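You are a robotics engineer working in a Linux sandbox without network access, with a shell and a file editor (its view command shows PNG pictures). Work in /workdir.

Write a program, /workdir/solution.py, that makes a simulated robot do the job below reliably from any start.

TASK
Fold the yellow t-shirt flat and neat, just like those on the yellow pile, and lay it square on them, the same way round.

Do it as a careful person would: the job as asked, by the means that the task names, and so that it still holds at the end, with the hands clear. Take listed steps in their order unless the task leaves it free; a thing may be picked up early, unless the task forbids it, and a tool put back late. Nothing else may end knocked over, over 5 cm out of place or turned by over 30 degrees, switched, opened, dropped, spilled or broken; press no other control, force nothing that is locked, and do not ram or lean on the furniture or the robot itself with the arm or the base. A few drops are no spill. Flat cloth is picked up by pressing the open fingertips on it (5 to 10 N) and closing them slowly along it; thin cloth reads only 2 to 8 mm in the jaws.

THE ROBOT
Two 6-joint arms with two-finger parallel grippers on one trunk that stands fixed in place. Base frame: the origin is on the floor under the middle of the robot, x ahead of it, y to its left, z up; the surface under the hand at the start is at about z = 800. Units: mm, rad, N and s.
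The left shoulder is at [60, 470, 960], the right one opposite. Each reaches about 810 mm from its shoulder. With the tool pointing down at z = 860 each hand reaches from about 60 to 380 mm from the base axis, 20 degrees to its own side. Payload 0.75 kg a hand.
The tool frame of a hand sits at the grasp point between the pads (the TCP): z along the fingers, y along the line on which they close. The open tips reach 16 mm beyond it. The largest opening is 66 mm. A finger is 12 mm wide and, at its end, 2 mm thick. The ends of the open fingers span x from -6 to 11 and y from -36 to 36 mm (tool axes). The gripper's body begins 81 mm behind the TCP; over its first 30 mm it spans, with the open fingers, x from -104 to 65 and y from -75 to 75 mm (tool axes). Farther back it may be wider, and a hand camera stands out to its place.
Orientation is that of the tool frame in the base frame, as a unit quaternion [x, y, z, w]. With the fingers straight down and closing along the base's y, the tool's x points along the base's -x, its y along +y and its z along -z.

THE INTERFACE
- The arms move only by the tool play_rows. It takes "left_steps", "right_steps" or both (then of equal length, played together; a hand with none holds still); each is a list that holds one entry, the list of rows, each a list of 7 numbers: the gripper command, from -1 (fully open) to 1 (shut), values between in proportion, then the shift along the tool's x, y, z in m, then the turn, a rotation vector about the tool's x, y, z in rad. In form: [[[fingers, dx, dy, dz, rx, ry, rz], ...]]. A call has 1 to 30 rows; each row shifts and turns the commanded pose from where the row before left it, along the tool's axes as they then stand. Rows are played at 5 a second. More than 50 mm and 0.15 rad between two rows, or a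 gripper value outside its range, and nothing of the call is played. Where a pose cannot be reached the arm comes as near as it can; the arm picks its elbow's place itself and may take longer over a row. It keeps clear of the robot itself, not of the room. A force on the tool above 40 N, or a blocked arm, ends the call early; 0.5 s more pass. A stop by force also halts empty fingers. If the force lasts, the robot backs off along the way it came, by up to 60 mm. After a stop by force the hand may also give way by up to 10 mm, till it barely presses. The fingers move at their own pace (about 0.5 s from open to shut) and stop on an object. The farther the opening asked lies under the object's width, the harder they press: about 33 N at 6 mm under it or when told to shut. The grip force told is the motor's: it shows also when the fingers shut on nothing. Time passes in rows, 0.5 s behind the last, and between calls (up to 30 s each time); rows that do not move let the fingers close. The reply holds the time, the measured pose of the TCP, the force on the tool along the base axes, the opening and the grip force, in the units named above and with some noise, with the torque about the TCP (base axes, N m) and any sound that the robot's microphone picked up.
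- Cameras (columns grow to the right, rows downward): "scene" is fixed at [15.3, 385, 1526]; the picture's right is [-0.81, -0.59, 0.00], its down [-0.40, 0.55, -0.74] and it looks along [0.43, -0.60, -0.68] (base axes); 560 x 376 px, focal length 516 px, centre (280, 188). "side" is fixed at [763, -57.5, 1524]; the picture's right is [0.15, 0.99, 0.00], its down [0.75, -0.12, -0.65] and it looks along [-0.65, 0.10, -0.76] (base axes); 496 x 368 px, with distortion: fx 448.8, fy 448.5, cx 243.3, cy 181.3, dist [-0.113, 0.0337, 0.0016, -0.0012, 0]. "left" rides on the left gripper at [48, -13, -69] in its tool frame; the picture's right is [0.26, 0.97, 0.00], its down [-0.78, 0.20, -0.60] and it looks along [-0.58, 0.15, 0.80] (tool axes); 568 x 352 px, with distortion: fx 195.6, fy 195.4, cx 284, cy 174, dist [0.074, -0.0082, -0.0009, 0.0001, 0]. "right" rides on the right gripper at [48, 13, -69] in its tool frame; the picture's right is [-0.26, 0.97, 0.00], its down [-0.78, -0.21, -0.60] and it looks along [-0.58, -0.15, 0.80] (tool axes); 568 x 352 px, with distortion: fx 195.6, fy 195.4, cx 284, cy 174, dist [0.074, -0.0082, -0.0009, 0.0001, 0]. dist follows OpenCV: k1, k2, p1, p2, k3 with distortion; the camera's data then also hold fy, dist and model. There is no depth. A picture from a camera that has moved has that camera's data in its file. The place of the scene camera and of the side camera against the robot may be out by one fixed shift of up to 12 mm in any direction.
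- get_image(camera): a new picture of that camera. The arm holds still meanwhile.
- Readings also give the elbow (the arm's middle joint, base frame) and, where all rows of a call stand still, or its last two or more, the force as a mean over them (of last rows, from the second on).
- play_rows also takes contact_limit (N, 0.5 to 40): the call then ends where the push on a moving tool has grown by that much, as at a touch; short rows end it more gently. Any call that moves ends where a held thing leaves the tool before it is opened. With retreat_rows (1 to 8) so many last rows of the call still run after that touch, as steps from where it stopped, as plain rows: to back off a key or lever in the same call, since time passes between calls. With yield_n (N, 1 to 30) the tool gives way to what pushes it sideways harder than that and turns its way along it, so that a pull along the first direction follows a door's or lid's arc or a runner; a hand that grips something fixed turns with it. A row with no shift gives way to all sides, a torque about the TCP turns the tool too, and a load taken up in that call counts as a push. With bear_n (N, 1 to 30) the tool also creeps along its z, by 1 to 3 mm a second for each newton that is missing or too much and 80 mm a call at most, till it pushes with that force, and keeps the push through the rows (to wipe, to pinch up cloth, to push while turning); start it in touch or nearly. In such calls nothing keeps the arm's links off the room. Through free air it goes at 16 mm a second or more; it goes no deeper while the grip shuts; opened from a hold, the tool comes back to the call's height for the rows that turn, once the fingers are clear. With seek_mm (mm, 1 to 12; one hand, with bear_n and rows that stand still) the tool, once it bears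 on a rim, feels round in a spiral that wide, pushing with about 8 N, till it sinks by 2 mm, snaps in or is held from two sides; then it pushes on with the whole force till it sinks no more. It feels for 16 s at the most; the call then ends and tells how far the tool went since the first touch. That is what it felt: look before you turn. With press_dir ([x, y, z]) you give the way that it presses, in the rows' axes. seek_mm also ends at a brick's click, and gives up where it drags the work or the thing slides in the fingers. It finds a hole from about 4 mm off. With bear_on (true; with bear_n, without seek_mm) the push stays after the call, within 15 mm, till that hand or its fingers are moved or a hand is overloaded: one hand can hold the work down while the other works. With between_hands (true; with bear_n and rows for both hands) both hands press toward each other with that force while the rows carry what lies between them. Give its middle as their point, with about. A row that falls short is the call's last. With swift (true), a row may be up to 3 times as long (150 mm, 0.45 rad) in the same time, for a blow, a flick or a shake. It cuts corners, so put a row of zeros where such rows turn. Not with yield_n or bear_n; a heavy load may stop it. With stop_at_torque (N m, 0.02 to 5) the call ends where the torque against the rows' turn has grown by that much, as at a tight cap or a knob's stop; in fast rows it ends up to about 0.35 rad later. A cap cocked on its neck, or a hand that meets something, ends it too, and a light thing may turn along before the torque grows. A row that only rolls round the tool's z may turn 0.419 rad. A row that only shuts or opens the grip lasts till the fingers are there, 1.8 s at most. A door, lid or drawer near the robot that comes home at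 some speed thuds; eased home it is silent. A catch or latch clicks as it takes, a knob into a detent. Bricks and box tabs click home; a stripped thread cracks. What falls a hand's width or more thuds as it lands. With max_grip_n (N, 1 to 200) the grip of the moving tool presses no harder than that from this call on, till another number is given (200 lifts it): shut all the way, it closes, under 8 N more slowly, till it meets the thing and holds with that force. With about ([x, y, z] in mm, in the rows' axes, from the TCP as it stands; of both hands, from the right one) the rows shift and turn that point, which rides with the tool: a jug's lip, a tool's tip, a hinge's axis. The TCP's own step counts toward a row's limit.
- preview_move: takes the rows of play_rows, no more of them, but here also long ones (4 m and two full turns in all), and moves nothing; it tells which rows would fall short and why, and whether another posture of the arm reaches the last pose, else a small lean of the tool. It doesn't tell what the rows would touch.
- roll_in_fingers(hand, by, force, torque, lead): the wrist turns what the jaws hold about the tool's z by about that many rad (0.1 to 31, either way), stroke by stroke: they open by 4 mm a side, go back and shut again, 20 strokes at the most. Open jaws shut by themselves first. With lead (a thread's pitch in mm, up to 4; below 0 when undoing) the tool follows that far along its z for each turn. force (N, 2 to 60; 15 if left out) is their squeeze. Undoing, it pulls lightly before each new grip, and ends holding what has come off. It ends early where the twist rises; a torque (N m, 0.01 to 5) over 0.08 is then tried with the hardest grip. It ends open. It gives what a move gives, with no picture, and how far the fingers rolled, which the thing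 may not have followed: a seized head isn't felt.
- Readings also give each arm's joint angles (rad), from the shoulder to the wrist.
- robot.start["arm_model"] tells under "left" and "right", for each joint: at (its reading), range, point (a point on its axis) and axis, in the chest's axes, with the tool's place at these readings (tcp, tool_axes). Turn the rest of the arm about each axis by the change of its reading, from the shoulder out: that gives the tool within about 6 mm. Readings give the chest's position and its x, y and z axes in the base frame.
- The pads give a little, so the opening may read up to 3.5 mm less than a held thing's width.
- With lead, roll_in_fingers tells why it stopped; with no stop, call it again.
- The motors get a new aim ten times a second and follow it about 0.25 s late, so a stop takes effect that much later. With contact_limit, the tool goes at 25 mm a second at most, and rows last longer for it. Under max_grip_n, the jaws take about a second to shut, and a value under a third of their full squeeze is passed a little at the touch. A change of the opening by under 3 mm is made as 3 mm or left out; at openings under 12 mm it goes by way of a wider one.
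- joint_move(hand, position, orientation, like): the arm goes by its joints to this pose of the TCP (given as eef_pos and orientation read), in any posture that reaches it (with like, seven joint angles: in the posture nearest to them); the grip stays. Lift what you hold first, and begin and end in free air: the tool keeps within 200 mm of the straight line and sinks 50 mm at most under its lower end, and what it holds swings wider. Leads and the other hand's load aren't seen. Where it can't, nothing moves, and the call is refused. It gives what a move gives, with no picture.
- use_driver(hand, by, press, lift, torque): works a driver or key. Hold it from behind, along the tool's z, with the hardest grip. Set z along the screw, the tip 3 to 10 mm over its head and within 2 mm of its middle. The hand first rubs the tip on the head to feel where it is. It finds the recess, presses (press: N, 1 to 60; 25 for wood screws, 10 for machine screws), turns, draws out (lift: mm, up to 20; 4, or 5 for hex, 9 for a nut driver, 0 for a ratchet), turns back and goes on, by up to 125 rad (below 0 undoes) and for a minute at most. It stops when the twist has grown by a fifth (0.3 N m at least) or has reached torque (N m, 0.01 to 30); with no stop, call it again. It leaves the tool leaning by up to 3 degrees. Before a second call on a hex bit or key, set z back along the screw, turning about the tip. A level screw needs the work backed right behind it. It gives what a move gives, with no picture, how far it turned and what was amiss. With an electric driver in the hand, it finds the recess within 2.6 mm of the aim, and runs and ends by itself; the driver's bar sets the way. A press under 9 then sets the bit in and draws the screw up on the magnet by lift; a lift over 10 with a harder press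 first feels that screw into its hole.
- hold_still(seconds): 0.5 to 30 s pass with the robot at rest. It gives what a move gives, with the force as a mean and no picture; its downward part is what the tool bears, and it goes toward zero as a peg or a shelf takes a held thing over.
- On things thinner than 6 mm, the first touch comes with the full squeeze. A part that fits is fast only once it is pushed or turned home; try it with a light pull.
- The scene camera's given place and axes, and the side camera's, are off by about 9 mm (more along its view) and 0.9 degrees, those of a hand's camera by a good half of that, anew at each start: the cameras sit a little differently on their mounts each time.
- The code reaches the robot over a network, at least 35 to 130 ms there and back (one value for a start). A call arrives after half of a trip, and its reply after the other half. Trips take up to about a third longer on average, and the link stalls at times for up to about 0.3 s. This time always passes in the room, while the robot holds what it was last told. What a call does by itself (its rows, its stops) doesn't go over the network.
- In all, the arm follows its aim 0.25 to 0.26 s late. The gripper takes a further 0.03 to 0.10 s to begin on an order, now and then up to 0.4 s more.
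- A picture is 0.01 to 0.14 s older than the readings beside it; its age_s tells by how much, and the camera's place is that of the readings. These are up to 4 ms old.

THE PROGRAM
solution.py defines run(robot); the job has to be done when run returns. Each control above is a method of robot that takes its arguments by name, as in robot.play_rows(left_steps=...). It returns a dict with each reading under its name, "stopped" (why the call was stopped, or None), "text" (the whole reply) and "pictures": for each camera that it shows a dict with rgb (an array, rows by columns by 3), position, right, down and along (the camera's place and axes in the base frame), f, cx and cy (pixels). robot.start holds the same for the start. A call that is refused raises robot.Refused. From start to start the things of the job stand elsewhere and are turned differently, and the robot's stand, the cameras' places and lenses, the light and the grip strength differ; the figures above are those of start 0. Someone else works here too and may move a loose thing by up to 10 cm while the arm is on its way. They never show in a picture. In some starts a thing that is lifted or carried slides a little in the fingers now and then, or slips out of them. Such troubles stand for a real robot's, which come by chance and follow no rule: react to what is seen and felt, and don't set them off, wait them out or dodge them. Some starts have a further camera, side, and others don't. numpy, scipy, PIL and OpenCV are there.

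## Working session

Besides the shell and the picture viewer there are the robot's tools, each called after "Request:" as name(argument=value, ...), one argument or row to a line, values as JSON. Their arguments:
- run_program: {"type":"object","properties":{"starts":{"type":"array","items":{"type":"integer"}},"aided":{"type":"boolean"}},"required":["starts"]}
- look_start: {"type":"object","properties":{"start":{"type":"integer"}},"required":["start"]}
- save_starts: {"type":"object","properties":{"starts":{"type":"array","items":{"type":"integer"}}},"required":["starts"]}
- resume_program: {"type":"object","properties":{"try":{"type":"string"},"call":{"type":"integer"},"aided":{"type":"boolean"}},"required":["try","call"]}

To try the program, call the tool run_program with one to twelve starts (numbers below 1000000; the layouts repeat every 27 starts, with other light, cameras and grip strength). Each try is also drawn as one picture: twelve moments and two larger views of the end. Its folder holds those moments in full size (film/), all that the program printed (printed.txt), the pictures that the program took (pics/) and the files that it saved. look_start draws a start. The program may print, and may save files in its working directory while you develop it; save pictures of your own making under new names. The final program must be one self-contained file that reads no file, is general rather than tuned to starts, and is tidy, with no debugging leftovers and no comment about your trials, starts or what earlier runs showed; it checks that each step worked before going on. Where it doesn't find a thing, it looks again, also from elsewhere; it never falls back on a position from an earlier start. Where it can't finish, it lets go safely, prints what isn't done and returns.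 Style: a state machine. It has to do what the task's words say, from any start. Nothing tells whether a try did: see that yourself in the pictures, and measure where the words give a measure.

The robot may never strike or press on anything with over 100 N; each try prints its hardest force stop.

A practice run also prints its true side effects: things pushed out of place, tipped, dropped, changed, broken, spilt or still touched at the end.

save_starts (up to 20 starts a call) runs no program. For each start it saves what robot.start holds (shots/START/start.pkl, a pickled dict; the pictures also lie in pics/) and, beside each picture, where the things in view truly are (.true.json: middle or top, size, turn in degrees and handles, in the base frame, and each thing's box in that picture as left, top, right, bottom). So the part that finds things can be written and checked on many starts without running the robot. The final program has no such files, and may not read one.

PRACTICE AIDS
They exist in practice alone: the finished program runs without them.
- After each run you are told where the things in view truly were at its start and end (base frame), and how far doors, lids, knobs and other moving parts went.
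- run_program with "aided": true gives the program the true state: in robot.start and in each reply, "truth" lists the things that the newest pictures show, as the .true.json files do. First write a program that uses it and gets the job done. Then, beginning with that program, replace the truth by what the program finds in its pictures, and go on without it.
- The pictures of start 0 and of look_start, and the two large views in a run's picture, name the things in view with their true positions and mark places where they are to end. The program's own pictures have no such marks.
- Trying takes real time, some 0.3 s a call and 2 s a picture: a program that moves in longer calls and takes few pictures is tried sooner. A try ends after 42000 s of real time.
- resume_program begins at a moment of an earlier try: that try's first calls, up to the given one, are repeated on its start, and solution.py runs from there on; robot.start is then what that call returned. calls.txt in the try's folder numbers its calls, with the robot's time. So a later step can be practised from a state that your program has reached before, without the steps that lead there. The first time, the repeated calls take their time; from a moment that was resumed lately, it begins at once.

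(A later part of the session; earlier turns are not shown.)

View /workdir/view/b.png

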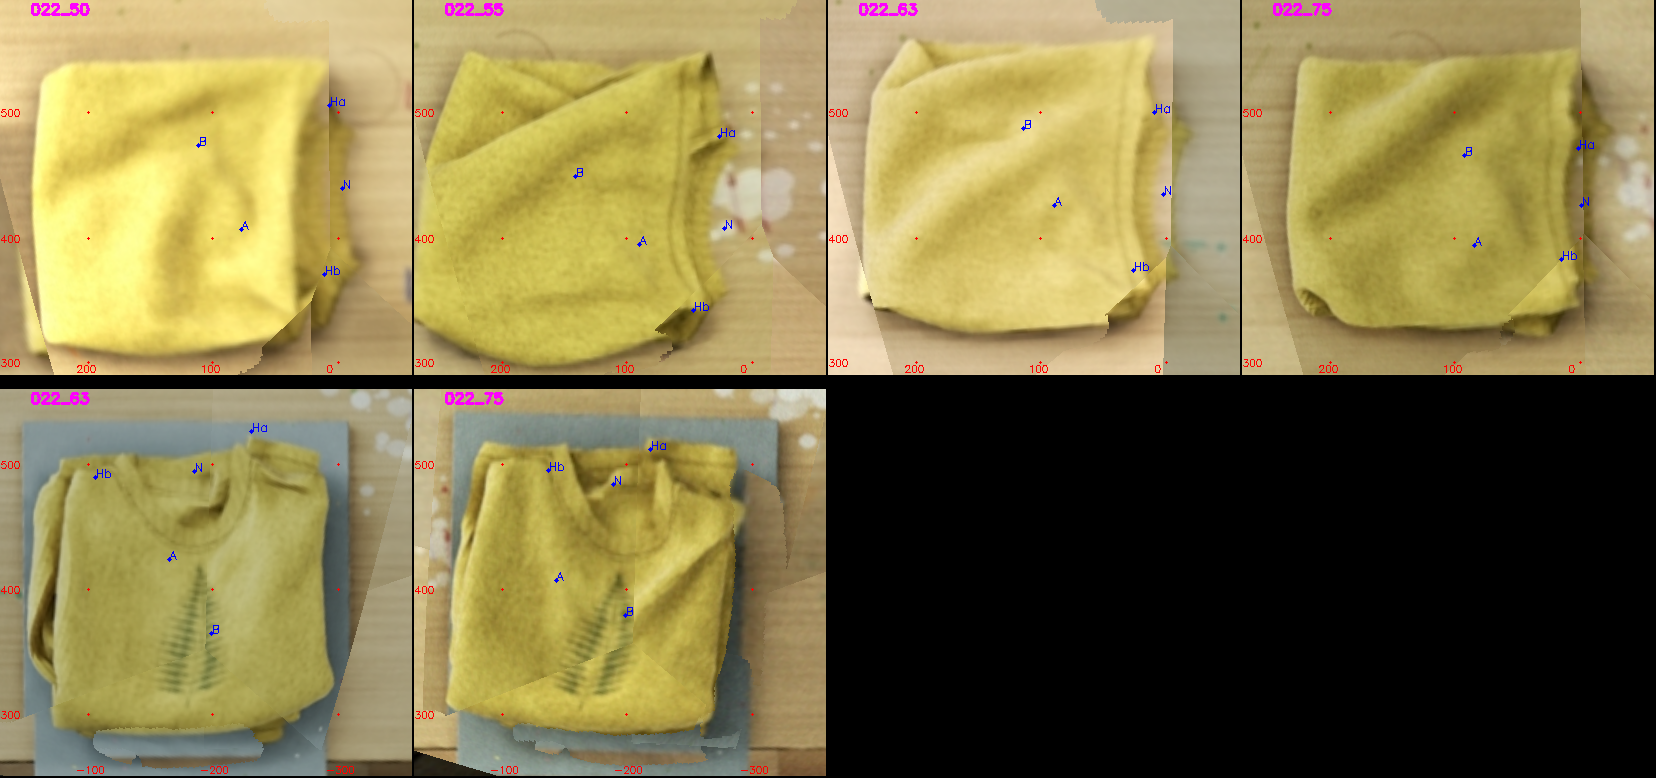

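View /workdir/view/a.png

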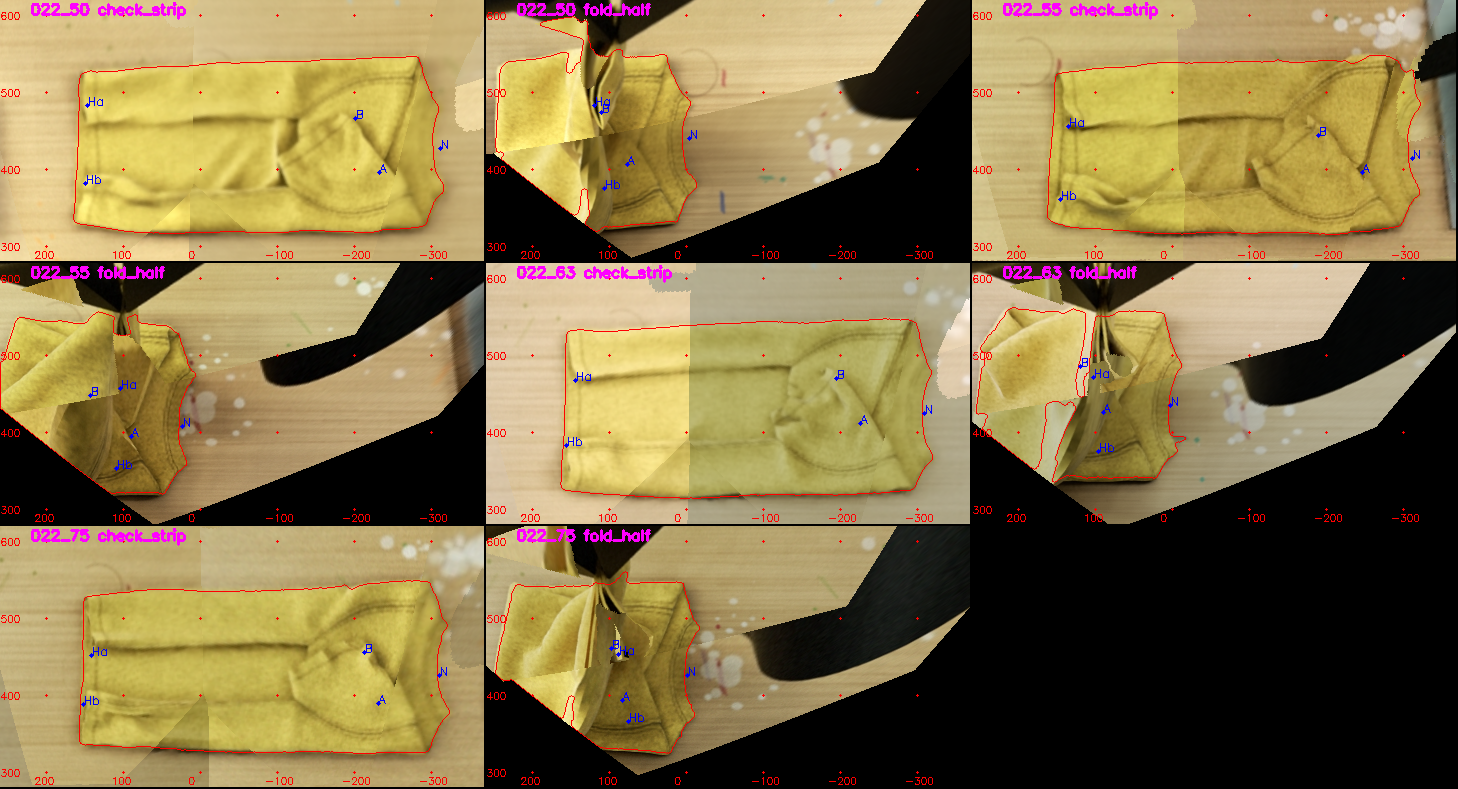

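```bash
cd /workdir; ls; wc -l src/*.py dev/*.py
```

```text
__pycache__
dev
pics
runs
shots
solution.py
src
start0
tools
view
   127 src/a_geom.py
   139 src/b_view.py
   276 src/c_sight.py
   369 src/d_arms.py
   575 src/e_job.py
    19 dev/cam.py
    34 dev/d3.py
    12 dev/d4.py
    16 dev/e1.py
    13 dev/e2.py
    27 dev/e3.py
    44 dev/e4.py
     3 dev/exp.py
    79 dev/hooks.py
    18 dev/kin.py
   107 dev/lib0.py
    10 dev/r1.py
    27 dev/r2.py
    30 dev/r3.py
    19 dev/r4.py
    19 dev/r5.py
    26 dev/r6.py
     9 dev/r7.py
  1998 total
```

```bash
cd /workdir; cat src/e_job.py
```

```text
# ---------------------------------------------------------------- the job

FOLDED_WIDTH, FOLDED_LENGTH = 215.0, 244.0
FLAP = (BODY_WIDTH - FOLDED_WIDTH) / 2
PILE_TOP = TABLE + 50
TIME_LIMIT, MOST_TROUBLES = 900.0, 16

# Where the hands hold a side, in its own axes.
CORNER_HOLD, CUFF_HOLD = np.array([20.0, -26.0]), CUFF_TOP - (7.0, 29.0)
# Trailing a shirt that hangs by one end: how far the hand is to its own side, how high, and how it leans.
TRAIL = ((0, 575, 80), (90, 520, 65), (230, 400, 40), (360, 275, 15))
# Laying a shirt that hangs by one side; first the hem's hand, then the cuff's.
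# Lifting it and lowering it before the bench: how far the hands are beyond the bench's edge, and how high.
HOIST = (((130, 290), (150, 300)), ((40, 500), (40, 525)))
LOWER = (((-45, 480), (-45, 515)), ((-45, 150), (-45, 205)))
# Drawing it over the edge, then dropping that side or folding it in: how far the hands are beyond the fold, and how high.
DRAW = (((-280, 135), (-270, 200)), ((-30, 140), (10, 215)))
DROP = (((0, 75), (45, 140)), ((18, 32), (55, 90)))
TUCK = (((-2, 70), (38, 128)), ((3, 42), (5, 112)), ((-11, 35), (-55, 85)), ((-27, 26), (-108, 30)))
# Laying the folded shirt: the hands' distance from its fold and their height, as shares of its length, and how far it is over.
LAY = ((0.02, 0.97, 0.5), (0.28, 0.8, 0.6), (0.58, 0.55, 0.72), (0.84, 0.3, 0.85), (1.0, 0.13, 0.95))


def farthest_left(x):
    """How far to the left the right hand can hold cloth up."""
    return SHOULDER['right'][1] + np.sqrt(765.0 ** 2 - (x - SHOULDER['right'][0]) ** 2)


def skew_of(along):
    """How far a shirt is turned from lying across the bench with its collar to the right."""
    return wrap(heading(along) + 90)


class Job:
    """The state machine: each state is a method that returns the next one's name, or raises Trouble."""

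    def __init__(self, robot):
        self.arms = Arms(robot)
        self.edge = None
        self.shirt = self.box = self.side = self.cuff = None
        self.board = self.home = self.pile = None
        self.holder, self.holds_end, self.hang = 'right', True, 1.0
        self.face_up = self.tucked = self.fetched = self.stacked = False
        self.lays = self.troubles = 0
        self.failed, self.missed = None, []

    def run(self):
        state = 'calibrate'
        while state != 'done':
            state = self.step(state)

    def step(self, state):
        if state != 'give_up' and not self.stacked and self.arms.reading['time_s'] > TIME_LIMIT:
            return 'give_up'
        try:
            return getattr(self, state)()
        except Trouble as trouble:
            print(f'{state}: {trouble}')
            self.arms.forget_queue()
            self.failed, self.troubles = state, self.troubles + 1
            return 'recover' if self.troubles < MOST_TROUBLES else 'give_up'

    # ------------------------------------------------------------ looking

    def survey(self, thorough=False, height=TABLE + 4):
        """Looks at the work area, from a second place too where the shirt's outline is hidden."""
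        views = []
        for stand in (mirrored(self.edge - 10, 135, 1165, 0, 3), mirrored(self.edge + 110, 200, 1115, -90, 5)):
            views += self.arms.views(stand)
            patches = self.shirt_patches(views)
            if patches and patches[0].hidden < 0.01 and not thorough:
                break
        return self.find_shirt(views, height)

    def circle(self, hand, place, z, count=3):
        """Views of a place from up to three sides."""
        side = SIDE[hand]
        stands = ((-110.0, 0.0, 0.0), (10.0, 75.0, -90.0), (10.0, -35.0, 80.0))[:count]
        return [self.arms.views({hand: placed(hand, min(place[0] + dx, 560.0), place[1] + side * dy, z, side * yaw)})[0]
                for dx, dy, yaw in stands]

    def shirt_patches(self, views, height=TABLE + 4):
        """The cloth on the bench, leaving out the pile and what it hides."""
        pile = Box(self.board.point(0.0, -60.0), self.board.along, BOARD_LENGTH + 80, BOARD_WIDTH + 90)
        return Sight(views, Grid(self.edge - 40, self.edge + 540, -520, 460, 2.0), height).patches(outside=pile)

    def find_shirt(self, views, height=TABLE + 4):
        patches = self.shirt_patches(views, height)
        if not patches:
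            raise Trouble('the shirt is not in view')
        self.shirt = patches[0]
        return self.shirt

    def find_pile(self, near, top=PILE_TOP - 6):
        """Finds the board and the outline of what lies on it, looking from farther up where it has to."""
        self.arms.to({'left': placed('left', self.edge + 20, 440, 1100)}, FAST)
        for height in (1150.0, 1240.0):
            views = self.circle('right', near, height)
            grid = Grid(self.edge - 100, 850, near[1] - 330, near[1] + 330, 2.0)
            board, match = find_board(views, grid)
            patches = Sight(views, grid, top).patches()
            if match > 0.35 and patches:
                self.board = board
                return min(patches, key=lambda patch: np.linalg.norm(patch.centre - board.centre))
        raise Trouble('the pile is not in view')

    # ------------------------------------------------------------ spreading the shirt

    def calibrate(self):
        """Looks over the bench from many sides: this tells the arms' offsets, the bench's edge, the pile and the shirt."""
        stands = [(310, 135, 1165, 0, 10), (420, 200, 1090, -90, 0), (420, 200, 1190, -165, 30),
                  (460, 160, 1000, -30, 0), (400, 240, 1060, 50, 0), (380, 560, 1090, 0, 0)]
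        aside = 25 * (self.troubles % 3)
        views = [view for x, y, z, *turned in stands for view in self.arms.views(mirrored(x, y + aside, z + aside, *turned))]
        self.arms.calibration = Calibration()
        if self.arms.calibration.solve(views) < 300:
            raise Trouble('the pictures of the bench do not agree')
        self.board, match = find_board(views, Grid(250, 850, -900, -250, 2.0))
        if match < 0.35:
            raise Trouble('the pile is not in view')
        self.edge = find_edge(views[:8])
        self.find_shirt(views)
        return 'pick_up'

    def handle(self):
        """Which hand picks the crumpled shirt up, and where: by a cuff if one is known, else by the flap that sticks out most."""
        shirt = self.shirt
        flaps = [(end, way) for end, way, _ in shirt.flaps()] + [(shirt.tip(way), way) for way in (-LEFT, -AHEAD, LEFT)]
        if self.cuff is not None:
            flaps.sort(key=lambda flap: np.linalg.norm(flap[0] - self.cuff) > 70)
        for end, way in flaps:
            grasp = Grasp(end - way * 40, way, span=60.0)
            fresh = all(np.linalg.norm(end - missed) > 40 for missed in self.missed)
            for hand in ('right', 'left'):
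                if fresh and grasp.spot[0] > self.edge + 10 and pinch_options(hand, grasp):
                    self.missed.append(end)
                    self.holds_end |= self.cuff is not None and np.linalg.norm(end - self.cuff) <= 70
                    return hand, grasp
        self.missed = []
        raise Trouble('no part of the shirt is within reach')

    def pick_up(self):
        """Looks at the shirt from near by and pinches it with one hand."""
        arms = self.arms
        looker = 'right' if self.shirt.centre[1] < 60 else 'left'
        arms.to(self.aside(OTHER[looker]), FAST)
        self.find_shirt(self.circle(looker, self.shirt.centre, 1070.0))
        self.holder, grasp = self.handle()
        if self.holder != looker:
            arms.to(self.aside(looker), FAST)
        pinch(arms, {self.holder: grasp}, hover=60.0)
        arms.shift([self.holder], rise=150.0, speed=FAST)
        self.turn_flap(grasp)
        self.missed, self.cuff, self.hang = [], None, 1.0
        return 'trail'

    def aside(self, hand):
        return {hand: placed(hand, self.edge + 60, SIDE[hand] * 330, 1100)}

    def turn_flap(self, grasp):
        """Raises the holding hand over the middle of the bench, turned so that the end it holds points ahead and outward."""
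        hand, x = self.holder, self.edge + 150
        yaw = comfortable(hand, (x, SIDE[hand] * 120), self.arms.goal[hand].yaw + SIDE[hand] * 40 - heading(grasp.way))
        self.arms.to({hand: placed(hand, x, SIDE[hand] * 60, 1180, yaw, 30, SHUT)}, FAST)

    def trail(self):
        """Lets the shirt hang from one hand and trails its lowest tip out on the bench."""
        arms, hand, x = self.arms, self.holder, self.edge + 150
        yaw = comfortable(hand, (x, SIDE[hand] * 120), arms.goal[hand].yaw)
        poses = [{hand: placed(hand, x, SIDE[hand] * (aside * self.hang - 30), TABLE + height * self.hang, yaw, lean * self.hang, SHUT)}
                 for aside, height, lean in TRAIL]
        arms.to(self.aside(OTHER[hand]), FAST).to(poses[0], FAST).wait(2).play()
        check_hold(arms, [hand])
        for pose in poses[1:]:
            arms.to(pose, STEADY + 80)
        self.lays = 0
        return 'take_tail'

    def take_tail(self):
        """Pinches the trailing tip, which is one of the shirt's ends, with the other hand."""
        arms, holder, hand = self.arms, self.holder, OTHER[self.holder]
        views = self.circle(hand, (self.edge + 150, SIDE[hand] * 40), 1060.0, 2)
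        check_hold(arms, [holder])
        tail = self.find_shirt(views)
        tip = tail.tip(LEFT * SIDE[hand])
        way = unit(tip - tail.around(tip, 70).mean(0))
        grasp = Grasp(tip - way * 32, way)
        if self.hang > 0.6 and (SIDE[hand] * tip[1] < -130 or not pinch_options(hand, grasp)):
            self.hang *= 0.72
            return 'trail'
        pinch(arms, {hand: grasp})
        check_hold(arms, HANDS)
        arms.shift([hand], rise=60.0)
        if self.holds_end:
            self.holds_end = False
            return 'spread'
        arms.to({holder: arms.goal[holder].at((self.edge + 150, SIDE[holder] * 240), 1060.0)}).wait()
        arms.shift([holder], grip=OPEN).wait(2).shift([holder], LEFT * SIDE[holder] * 80, 60.0)
        self.holder, self.holds_end, self.hang = hand, True, 1.0
        self.turn_flap(grasp)
        return 'trail'

    def spread(self):
        """Draws the shirt taut between the hands and lays it away from the robot."""
        arms = self.arms

        def hold(ahead, height, half, slant=0.0):
            return {hand: placed(hand, self.edge + ahead + SIDE[hand] * slant, SIDE[hand] * half, TABLE + height, 0, 10, SHUT)
                    for hand in HANDS}

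        arms.to(hold(130, 310, 205), FAST)
        for half in np.arange(232.0, 290.0, 14.0):
            arms.to(hold(90, 390, half), FAST).wait(2).play()
            check_hold(arms, HANDS)
            pull = (arms.force('right')[1] - arms.force('left')[1]) / 2
            if pull > 6.5:
                half -= pull - 4.0
                break
        nearer = 0.3 * max(self.edge - 270, 0.0)
        for ahead, height in ((-35, 365), (90, 255), (245, 160), (355, 32)):
            arms.to(hold(ahead - nearer, height, half, 18.0), STEADY + 60)
        let_go(arms, {hand: LEFT * SIDE[hand] for hand in HANDS}).play()
        return 'assess'

    def free_sides(self):
        """The sides of the shirt that lie free, by their sleeve's outline or else by the hem's."""
        sides = [side for side in find_sides(self.shirt, SIDE_LINE, ARMPIT[0]) if side.misfit < 8]
        hem = find_sides(self.shirt, HEM_LINE, 180.0)[0]
        if hem.misfit < 9:
            sides += [hem, hem.opposite()]
        return sides

    def assess(self):
        """Looks how the shirt lies and picks the step that brings it on."""
        self.survey(thorough=self.tucked)
        tucked, self.tucked = self.tucked, False
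        sides = self.free_sides()
        handy = [side for side in sides if -100 < skew_of(side.along) < 120
                 and all(pinch_options(*grasp) for grasp in self.side_grasps(side).items())]
        if not handy or self.lays > 5:
            self.cuff = min((side.place(CUFF_TOP) for side in sides), key=lambda cuff: cuff[0] + cuff[1], default=None)
            return 'pick_up'
        self.side = handy[0]
        self.face_up = self.shirt.print_near(self.side.place(PRINT), 55)[1] > 0.034
        LOG('   side', np.round([self.side.misfit, skew_of(self.side.along), 1000 * self.shirt.print_near(self.side.place(PRINT), 55)[1]], 1))
        return 'fold_near' if tucked and not self.face_up and self.lies_smooth() else 'lay_flat'

    def side_grasps(self, side):
        """How to take a side: the left hand by its hem corner, the right one by its cuff."""
        shirt, skew = self.shirt, skew_of(side.along)
        corner = shirt.tip(unit(side.out - side.along), side.origin, 70)
        cuff = shirt.tip(unit(side.out + 0.22 * side.along), side.place(CUFF_TOP - (30, 0)), 100)
        way = unit(cuff - shirt.around(cuff, 50).mean(0))
        depth = np.clip((self.edge + 12 - cuff[0]) / max(-way[0], 0.1), 30, 55)
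        askew = (-20, 90) if left_of(side.out) @ side.along < 0 else (-90, 20)
        return {'left': Grasp(corner + side.place(CORNER_HOLD) - side.origin, side.out, skew - 90, askew=askew),
                'right': Grasp(cuff - way * depth, way, skew + (90 if skew < 45 else -90))}

    def lay_flat(self):
        """Hangs the shirt by one side and draws it over the bench's edge, which turns it over and smooths it.

        If it comes to lie face down, that side is folded in.
        """
        arms = self.arms
        self.lays += 1
        pinch(arms, self.side_grasps(self.side))
        yaws = {hand: arms.goal[hand].yaw - skew_of(self.side.along) for hand in HANDS}
        fold = min(self.edge + 376, 712.0)

        def move(rows, start, speed, lean=20.0, middle=-5.0):
            for row in rows:
                half = np.sqrt(np.sum((CUFF_HOLD - CORNER_HOLD) ** 2) - np.sum(np.subtract(*row) ** 2)) / 2
                arms.to({hand: Pose(start + beyond, middle + SIDE[hand] * half, TABLE + height, yaws[hand], lean, 0.0, SHUT)
                         for hand, (beyond, height) in zip(HANDS, row)}, speed, 2)
            arms.wait().play()
            check_hold(arms, HANDS)

        arms.shift(HANDS, rise=70.0)
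        move(HOIST, self.edge, FAST, middle=20.0)
        move(LOWER, self.edge, STEADY + 60, middle=20.0)
        move(DRAW, fold, STEADY + 60)
        move(TUCK if self.face_up else DROP, fold, STEADY, 30.0)
        release_flap(arms, -AHEAD if self.face_up else AHEAD).play()
        self.tucked = self.face_up
        return 'assess'

    # ------------------------------------------------------------ folding

    def far_fold(self):
        """The far fold as a side: its end at the hem and its direction; its misfit tells how crooked it is."""
        side, along = self.side, np.arange(30.0, 410.0, 10.0)
        depth = self.shirt.profile(-side.out, side.origin, along * (left_of(-side.out) @ side.along))
        slope, level = np.polyfit(along, depth, 1)
        way = unit(side.along - slope * side.out)
< truncated lines 297-317 >
... square to the bench, and folds the near side in, a little farther at the hem."""
        arms, fold = self.arms, self.far_fold()
        widths = {'left': FOLDED_WIDTH - 9, 'right': np.clip(2 * self.neck_inset(fold)[0], FOLDED_WIDTH + 3, FOLDED_WIDTH + 11)}
        spots = {hand: fold.local(spot) for hand, spot in pinch(arms, self.side_grasps(self.side)).items()}
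        far = max(self.edge + 235, 540.0)
        hem = farthest_left(far - 186) - 106
        drawn = {hand: Pose(far + spots[hand][1], hem + spots['left'][0] - spots[hand][0], TABLE + 25 + 20 * (hand == 'right'),
                            arms.goal[hand].yaw - skew_of(fold.along), grip=SHUT) for hand in HANDS}
        arms.shift(HANDS, rise=32.0)
        arms.to(drawn, STEADY - 60).wait().play()
        check_hold(arms, HANDS)
        flap = {hand: -spots[hand][1] - widths[hand] for hand in HANDS}
        line = {hand: arms.actual(hand).x + flap[hand] for hand in HANDS}
        for share, height, lean in ((-0.5, 0.6, 0), (0.1, 0.75, -10), (0.65, 0.48, -25), (1.0, 0.0, -30)):
            arms.to({hand: drawn[hand]._replace(x=line[hand] + share * flap[hand], z=TABLE + 27 + height * flap[hand], lean_x=lean,
                                                yaw=folded_over(drawn[hand], AHEAD) if share > 0 else drawn[hand].yaw)
                     for hand in HANDS}, STEADY, 2)
        arms.wait().play()
        check_hold(arms, HANDS)
        release_flap(arms, AHEAD).play()
        return 'check_strip'

    def is_square(self, length, slack, height):
        """Whether the shirt lies across the bench and fills a rectangle of this length and of the pile's width."""
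        box = self.box = self.survey(True, height).box(-LEFT)
        LOG('   square', box.centre, np.round([skew_of(box.along), box.length, box.width, 100 * self.shirt.area / box.length / box.width], 1))
        return (abs(box.length - length) < slack and abs(box.width - FOLDED_WIDTH - 5) < 24
                and self.shirt.area > 0.85 * box.length * box.width and abs(skew_of(box.along)) < 20)

    def check_strip(self):
        return 'fold_half' if self.is_square(BODY_LENGTH, 30, TABLE + 7) else 'assess'

    def corner(self, way, across, inset):
        """The point of an end of the strip or pack that lies so far inside one of its sides."""
        side = self.shirt.end(across, self.box.centre + way * (self.box.length / 2 - 40))
        return self.shirt.end(way, side - across * inset)

    def fold_half(self):
        """Lifts the hem by its corners, which draws the strip to the left, and lays it on the shoulders."""
        arms, way, far = self.arms, -self.box.along, left_of(self.box.along)
        spots = pinch(arms, {'left': Grasp(self.corner(way, far, 22.0) - way * 19, way, 0, 45.0, (0, 0), (6.0, 12.0), 6.0),
                             'right': Grasp(self.corner(way, -far, 22.0) - way * 19, way, 0, 45.0, (20, 40), meet=6.0)})
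        middle, line = (spots['left'] + spots['right']) / 2, spots['left'] - spots['right']
        xs = {hand: middle[0] + SIDE[hand] * (np.linalg.norm(line) + 3) / 2 for hand in HANDS}
        held = {hand: arms.goal[hand]._replace(yaw=arms.goal[hand].yaw - heading(line)) for hand in HANDS}
        top = farthest_left(xs['right'])

        def hold(y, height, share, ahead=0.0):
            return {hand: pose.at((xs[hand] + ahead, y), TABLE + height, yaw=pose.yaw + share * (folded_over(pose, LEFT) - pose.yaw))
                    for hand, pose in held.items()}

        arms.shift(HANDS, rise=40.0)
        arms.to(hold((middle[1] + top) / 2, 170, 0.3)).to(hold(top, 315, 0.5)).wait().play()
        check_hold(arms, HANDS)
        for back, height, share in ((0, 255, 0.5), (70, 180, 0.6), (130, 125, 0.8)):
            arms.to(hold(top - back, height, share), STEADY - 40)
        arms.wait().play()
        check_hold(arms, HANDS)
        collar, side = self.shoulders(np.array([middle[0], top - 258]))
        ahead = np.clip(side - 21 - xs['left'], -25, 25)
        LOG('   collar', collar, 'expected', top - 258, 'side', side, 'ahead', ahead)
        arms.to(hold(collar + 84, 85, 0.9, ahead), SLOW + 40).to(hold(collar + 47, 48, 1.0, ahead), SLOW).wait().play()
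        check_hold(arms, HANDS)
        release_flap(arms, -LEFT).play()
        return 'check_pack'

    def shoulders(self, near):
        """The y of the collar's tips and the x of the far side behind them, seen past the hem that the hands hold."""
        grid = Grid(near[0] - 160, near[0] + 160, near[1] - 80, near[1] + 100, 2.0)
        patches = Sight([self.arms.view(hand) for hand in HANDS], grid, TABLE + 7).patches(1500.0)
        if not patches:
            raise Trouble('the shoulders are not in view')
        collar = patches[0].outline[:, 1].min()
        return collar, near[0] + np.median(patches[0].profile(AHEAD, (near[0], collar), np.arange(32.0, 60.0, 4.0)))

    def check_pack(self):
        if self.is_square(FOLDED_LENGTH + 10, 24, TABLE + 13):
            return 'fetch_pile'
        return 'clear_pile' if self.fetched else 'assess'

    # ------------------------------------------------------------ stacking

    def slide_board(self, centre, angle, slack=20.0):
        """Pushes the board by its edges, with the open fingertips, until it lies at a place."""
        arms, hand = self.arms, 'right'
        for _ in range(6):
            board = self.board
            miss, twist = centre - board.centre, wrap(angle - heading(board.along))
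            if np.linalg.norm(miss) < slack and abs(twist) < 14:
                return
            normal, depth = max(((way * sign, size / 2) for way, size in ((board.along, board.length), (left_of(board.along), board.width))
                                 for sign in (1, -1)), key=lambda edge: edge[0] @ miss)
            twist = np.clip(twist, -np.linalg.norm(miss) / 16, np.linalg.norm(miss) / 16)
            slant = np.clip(wrap(heading(miss) - heading(normal) - twist / 2), -20, 20)
            way = direction(heading(normal) + twist / 2 + slant)
            travel = miss @ way
            aside = -depth * np.tan(np.radians(slant)) - 12000 * np.radians(twist) / travel

            def behind(share, gap, height):
                facing = direction(heading(normal) + share * twist)
                place = board.centre + way * share * travel - facing * (depth + 8 + gap) + left_of(facing) * aside
                return {hand: Pose(*place, TABLE + height, wrap(heading(normal), 180) + share * twist)}

            arms.to(behind(0, 16, 130), FAST).to(behind(0, 16, 30)).to(behind(0, 16, 3), SLOW).to(behind(0, -4, 3), SLOW / 2)
            arms.to(behind(1, -6, 3), SLOW).to(behind(1, 20, 8), SLOW).to(behind(1, 20, 130), FAST).play()
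            self.pile = self.find_pile(board.centre + way * travel).box(self.board.along)
        raise Trouble('the board with the pile does not go to its place')

    def fetch_pile(self):
        """Slides the board with the pile to where both hands reach it."""
        self.pile = self.find_pile(self.board.centre).box(self.board.along)
        if not self.fetched:
            self.home, self.fetched = self.board, True
        y = self.shirt.outline[:, 1].min() - 38 - BOARD_WIDTH / 2
        self.slide_board(np.array([np.clip(400 + 1.5 * (y + 205), self.edge + 50, max(self.edge + 50, 400)), y]), 0.0, 14.0)
        return 'stack'

    def stack(self):
        """Lifts the folded shirt by the corners of its open end and lays it on the pile, face up."""
        arms, pack, pile = self.arms, self.box, self.pile
        far = left_of(pack.along)
        end = self.corner(pack.along, far, 27.0) - pack.along * 46
        near = self.shirt.end(-far, end - far * 100) + far * 40
        spots = pinch(arms, {'left': Grasp(near, -far, -90, 60.0, (0, 0), (8.0, 21.0), -7.0)})
        arms.to({'left': arms.goal['left'].moved(rise=24.0).leaning(far * 46)})
        spots.update(pinch(arms, {'right': Grasp(end, pack.along, 0, 62.0, (0, 20), (8.0, 21.0), -7.0)}))
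        spots = {'left': spots['left'] + far * 5, 'right': spots['right']}
        middle, line = (spots['left'] + spots['right']) / 2, spots['left'] - spots['right']
        hang = pack.length / 2 + (middle - pack.centre) @ pack.along
        fold = pile.point(3 - pack.length / 2, -(middle - pack.centre) @ far)
        twist = wrap(heading(left_of(pile.along)) - heading(line))
        held = dict(arms.goal)

        def hold(place, z, turned, flipped):
            across = direction(heading(line) + twist * turned)
            half = across * (np.linalg.norm(line) / 2 + 6)
            left = held['left'].at(place + half, z, yaw=held['left'].yaw + twist * turned + 180 * flipped)
            right = held['right'].at(place - half, z + 24 * max(flipped - 0.5, 0), yaw=held['right'].yaw + twist * turned)
            return {'left': left.leaning(-across * min(40 + 60 * flipped, 62)),
                    'right': right.leaning(left_of(across) * 66 * (flipped - 0.45))}

        arms.to({hand: pose.at(pose.place, TABLE + 45) for hand, pose in held.items()})
        arms.to(hold(middle - pack.along * 45, TABLE + 150, 0.1, 0.3)).play()
        LOOK(arms)
        arms.to(hold(middle - pack.along * 45, PILE_TOP + hang + 50, 0.3, 0.5))
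        arms.to(hold(fold - pile.along * 8, PILE_TOP + hang + 35, 1.0, 0.5), STEADY - 60).wait(2).play()
        check_hold(arms, HANDS)
        for ahead, height, flipped in LAY:
            arms.to(hold(fold + pile.along * ahead * hang, PILE_TOP + height * hang, 1.0, flipped), SLOW + 20)
        arms.wait().play()
        check_hold(arms, HANDS)
        away = unit(left_of(pile.along) + 0.25 * pile.along)
        arms.to({'left': arms.goal['left']._replace(grip=24.0), 'right': arms.goal['right'].moved(pile.along * 12, grip=30.0)}).wait()
        arms.to({'left': arms.goal['left'].moved(away * 62, 8.0), 'right': arms.goal['right'].moved(pile.along * 44, 24.0)}, SLOW)
        arms.to({'left': arms.goal['left'].moved(away * 40, 70.0), 'right': arms.goal['right'].moved(rise=70.0).leaning((0, 0))}).play()
        return 'inspect'

    def inspect(self):
        """Checks that the shirt shows its print and that nothing of it sticks out over the pile's edges."""
        stack = self.find_pile(self.board.centre, PILE_TOP + 10)
        over = self.pile.beyond(stack.outline).max()
        spot, ink = stack.print_near(self.pile.point(-30.0), 70)
        LOG('   inspect', round(over), self.pile.local(spot), round(ink, 3), self.pile, stack.box(self.pile.along))
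        self.stacked = over < 28 and ink > 0.025
        return 'put_back' if self.stacked else 'clear_pile'

    def put_back(self):
        """Slides the board to where it stood."""
        self.slide_board(self.home.centre, heading(self.home.along))
        self.fetched = False
        if not self.stacked:
            return 'assess'
        print('The shirt lies folded on the pile.')
        return 'done'

    # ------------------------------------------------------------ when something went wrong

    def beside_pile(self):
        """Whether the shirt lies on the bench, clear of the board."""
        patches = self.shirt_patches(self.arms.views(mirrored(self.edge - 10, 135, 1165, 0, 3)))
        return bool(patches) and patches[0].area > 25000 and self.board.beyond(patches[0].outline).min() > 5

    def clear_pile(self):
        """Takes the shirt off the pile and the board, so that it can be folded anew."""
        stack = self.find_pile(self.board.centre, PILE_TOP)
        if self.beside_pile():
            return 'put_back'
        beyond = self.board.beyond(stack.outline)
        end = stack.outline[np.argmax(beyond)]
        way = unit(end - stack.around(end, 70).mean(0))
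        grasp = Grasp(end - way * 32, way)
        if beyond.max() < 80 or end[0] < self.edge or not pinch_options('right', grasp):
            grasp = Grasp(stack.centre, LEFT, span=OPEN, meet=OPEN / 2, floor=PILE_TOP + 8)
        self.arms.to({'left': placed('left', self.edge + 20, 440, 1100)}, FAST)
        pinch(self.arms, {'right': grasp})
        self.arms.shift(['right'], rise=120.0).play()
        self.set_down(self.free_hands())
        return 'put_back'

    def free_hands(self):
        """Opens the hands and takes them aside, but for one that holds the shirt up; returns that one."""
        arms = self.arms
        raised = [hand for hand in HANDS if arms.goal[hand].grip == SHUT and arms.opening(hand) >= HELD
                  and arms.actual(hand).z > TABLE + 70]
        carrier = raised[-1] if raised else None
        empty = [hand for hand in HANDS if hand != carrier]
        arms.to({hand: arms.goal[hand].moved(rise=6.0, grip=max(arms.goal[hand].grip, 45.0)) for hand in empty}).wait(2)
        arms.to({hand: arms.goal[hand].moved(rise=max(1010 - arms.goal[hand].z, 0.0)) for hand in empty})
        arms.to({hand: placed(hand, 330, SIDE[hand] * 420, 1130) for hand in empty}, FAST)
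        if carrier:
            arms.to({carrier: arms.goal[carrier].moved(rise=max(1250 - arms.goal[carrier].z, 0.0))}, FAST)
        arms.play()
        return carrier

    def set_down(self, carrier):
        """Lays the shirt that a hand holds up in the work area and lets it go."""
        if carrier:
            x, y = 0.7 * self.edge + 245, 90.0 if self.fetched else 0.0
            yaw = comfortable(carrier, (x, y), self.arms.goal[carrier].yaw)
            self.arms.to({carrier: placed(carrier, x, y, 1320, yaw, 70, SHUT)}).wait(2)
            self.arms.to({carrier: placed(carrier, x, y - 20, TABLE + 110, yaw, 30, SHUT)})
            let_go(self.arms, {carrier: -outward(carrier, (x, y))}).play()

    def recover(self):
        """Frees the hands and goes on from what is to be seen."""
        carrier = self.free_hands()
        self.tucked = False
        if carrier and not self.fetched and self.failed not in ('trail', 'take_tail'):
            self.holder, self.holds_end, self.hang = carrier, True, 1.0
            return 'trail'
        self.set_down(carrier)
        if self.shirt is None:
            return 'calibrate'
        if not self.fetched:
            return 'assess'
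        self.find_pile(self.board.centre)
        if self.stacked:
            return 'put_back'
        return 'check_pack' if self.beside_pile() else 'clear_pile'

    def give_up(self):
        """Lets go, puts the board back if it can, and tells what is left undone."""
        try:
            self.set_down(self.free_hands())
            if self.fetched:
                self.find_pile(self.board.centre)
                self.slide_board(self.home.centre, heading(self.home.along))
                self.fetched = False
        except Trouble as trouble:
            print(f'give_up: {trouble}')
        if not self.stacked:
            print('Not done: the shirt does not lie folded on the pile.')
        if self.fetched:
            print('Not done: the board with the pile is not back in its place.')
        return 'done'


def run(robot):
    Job(robot).run()
```

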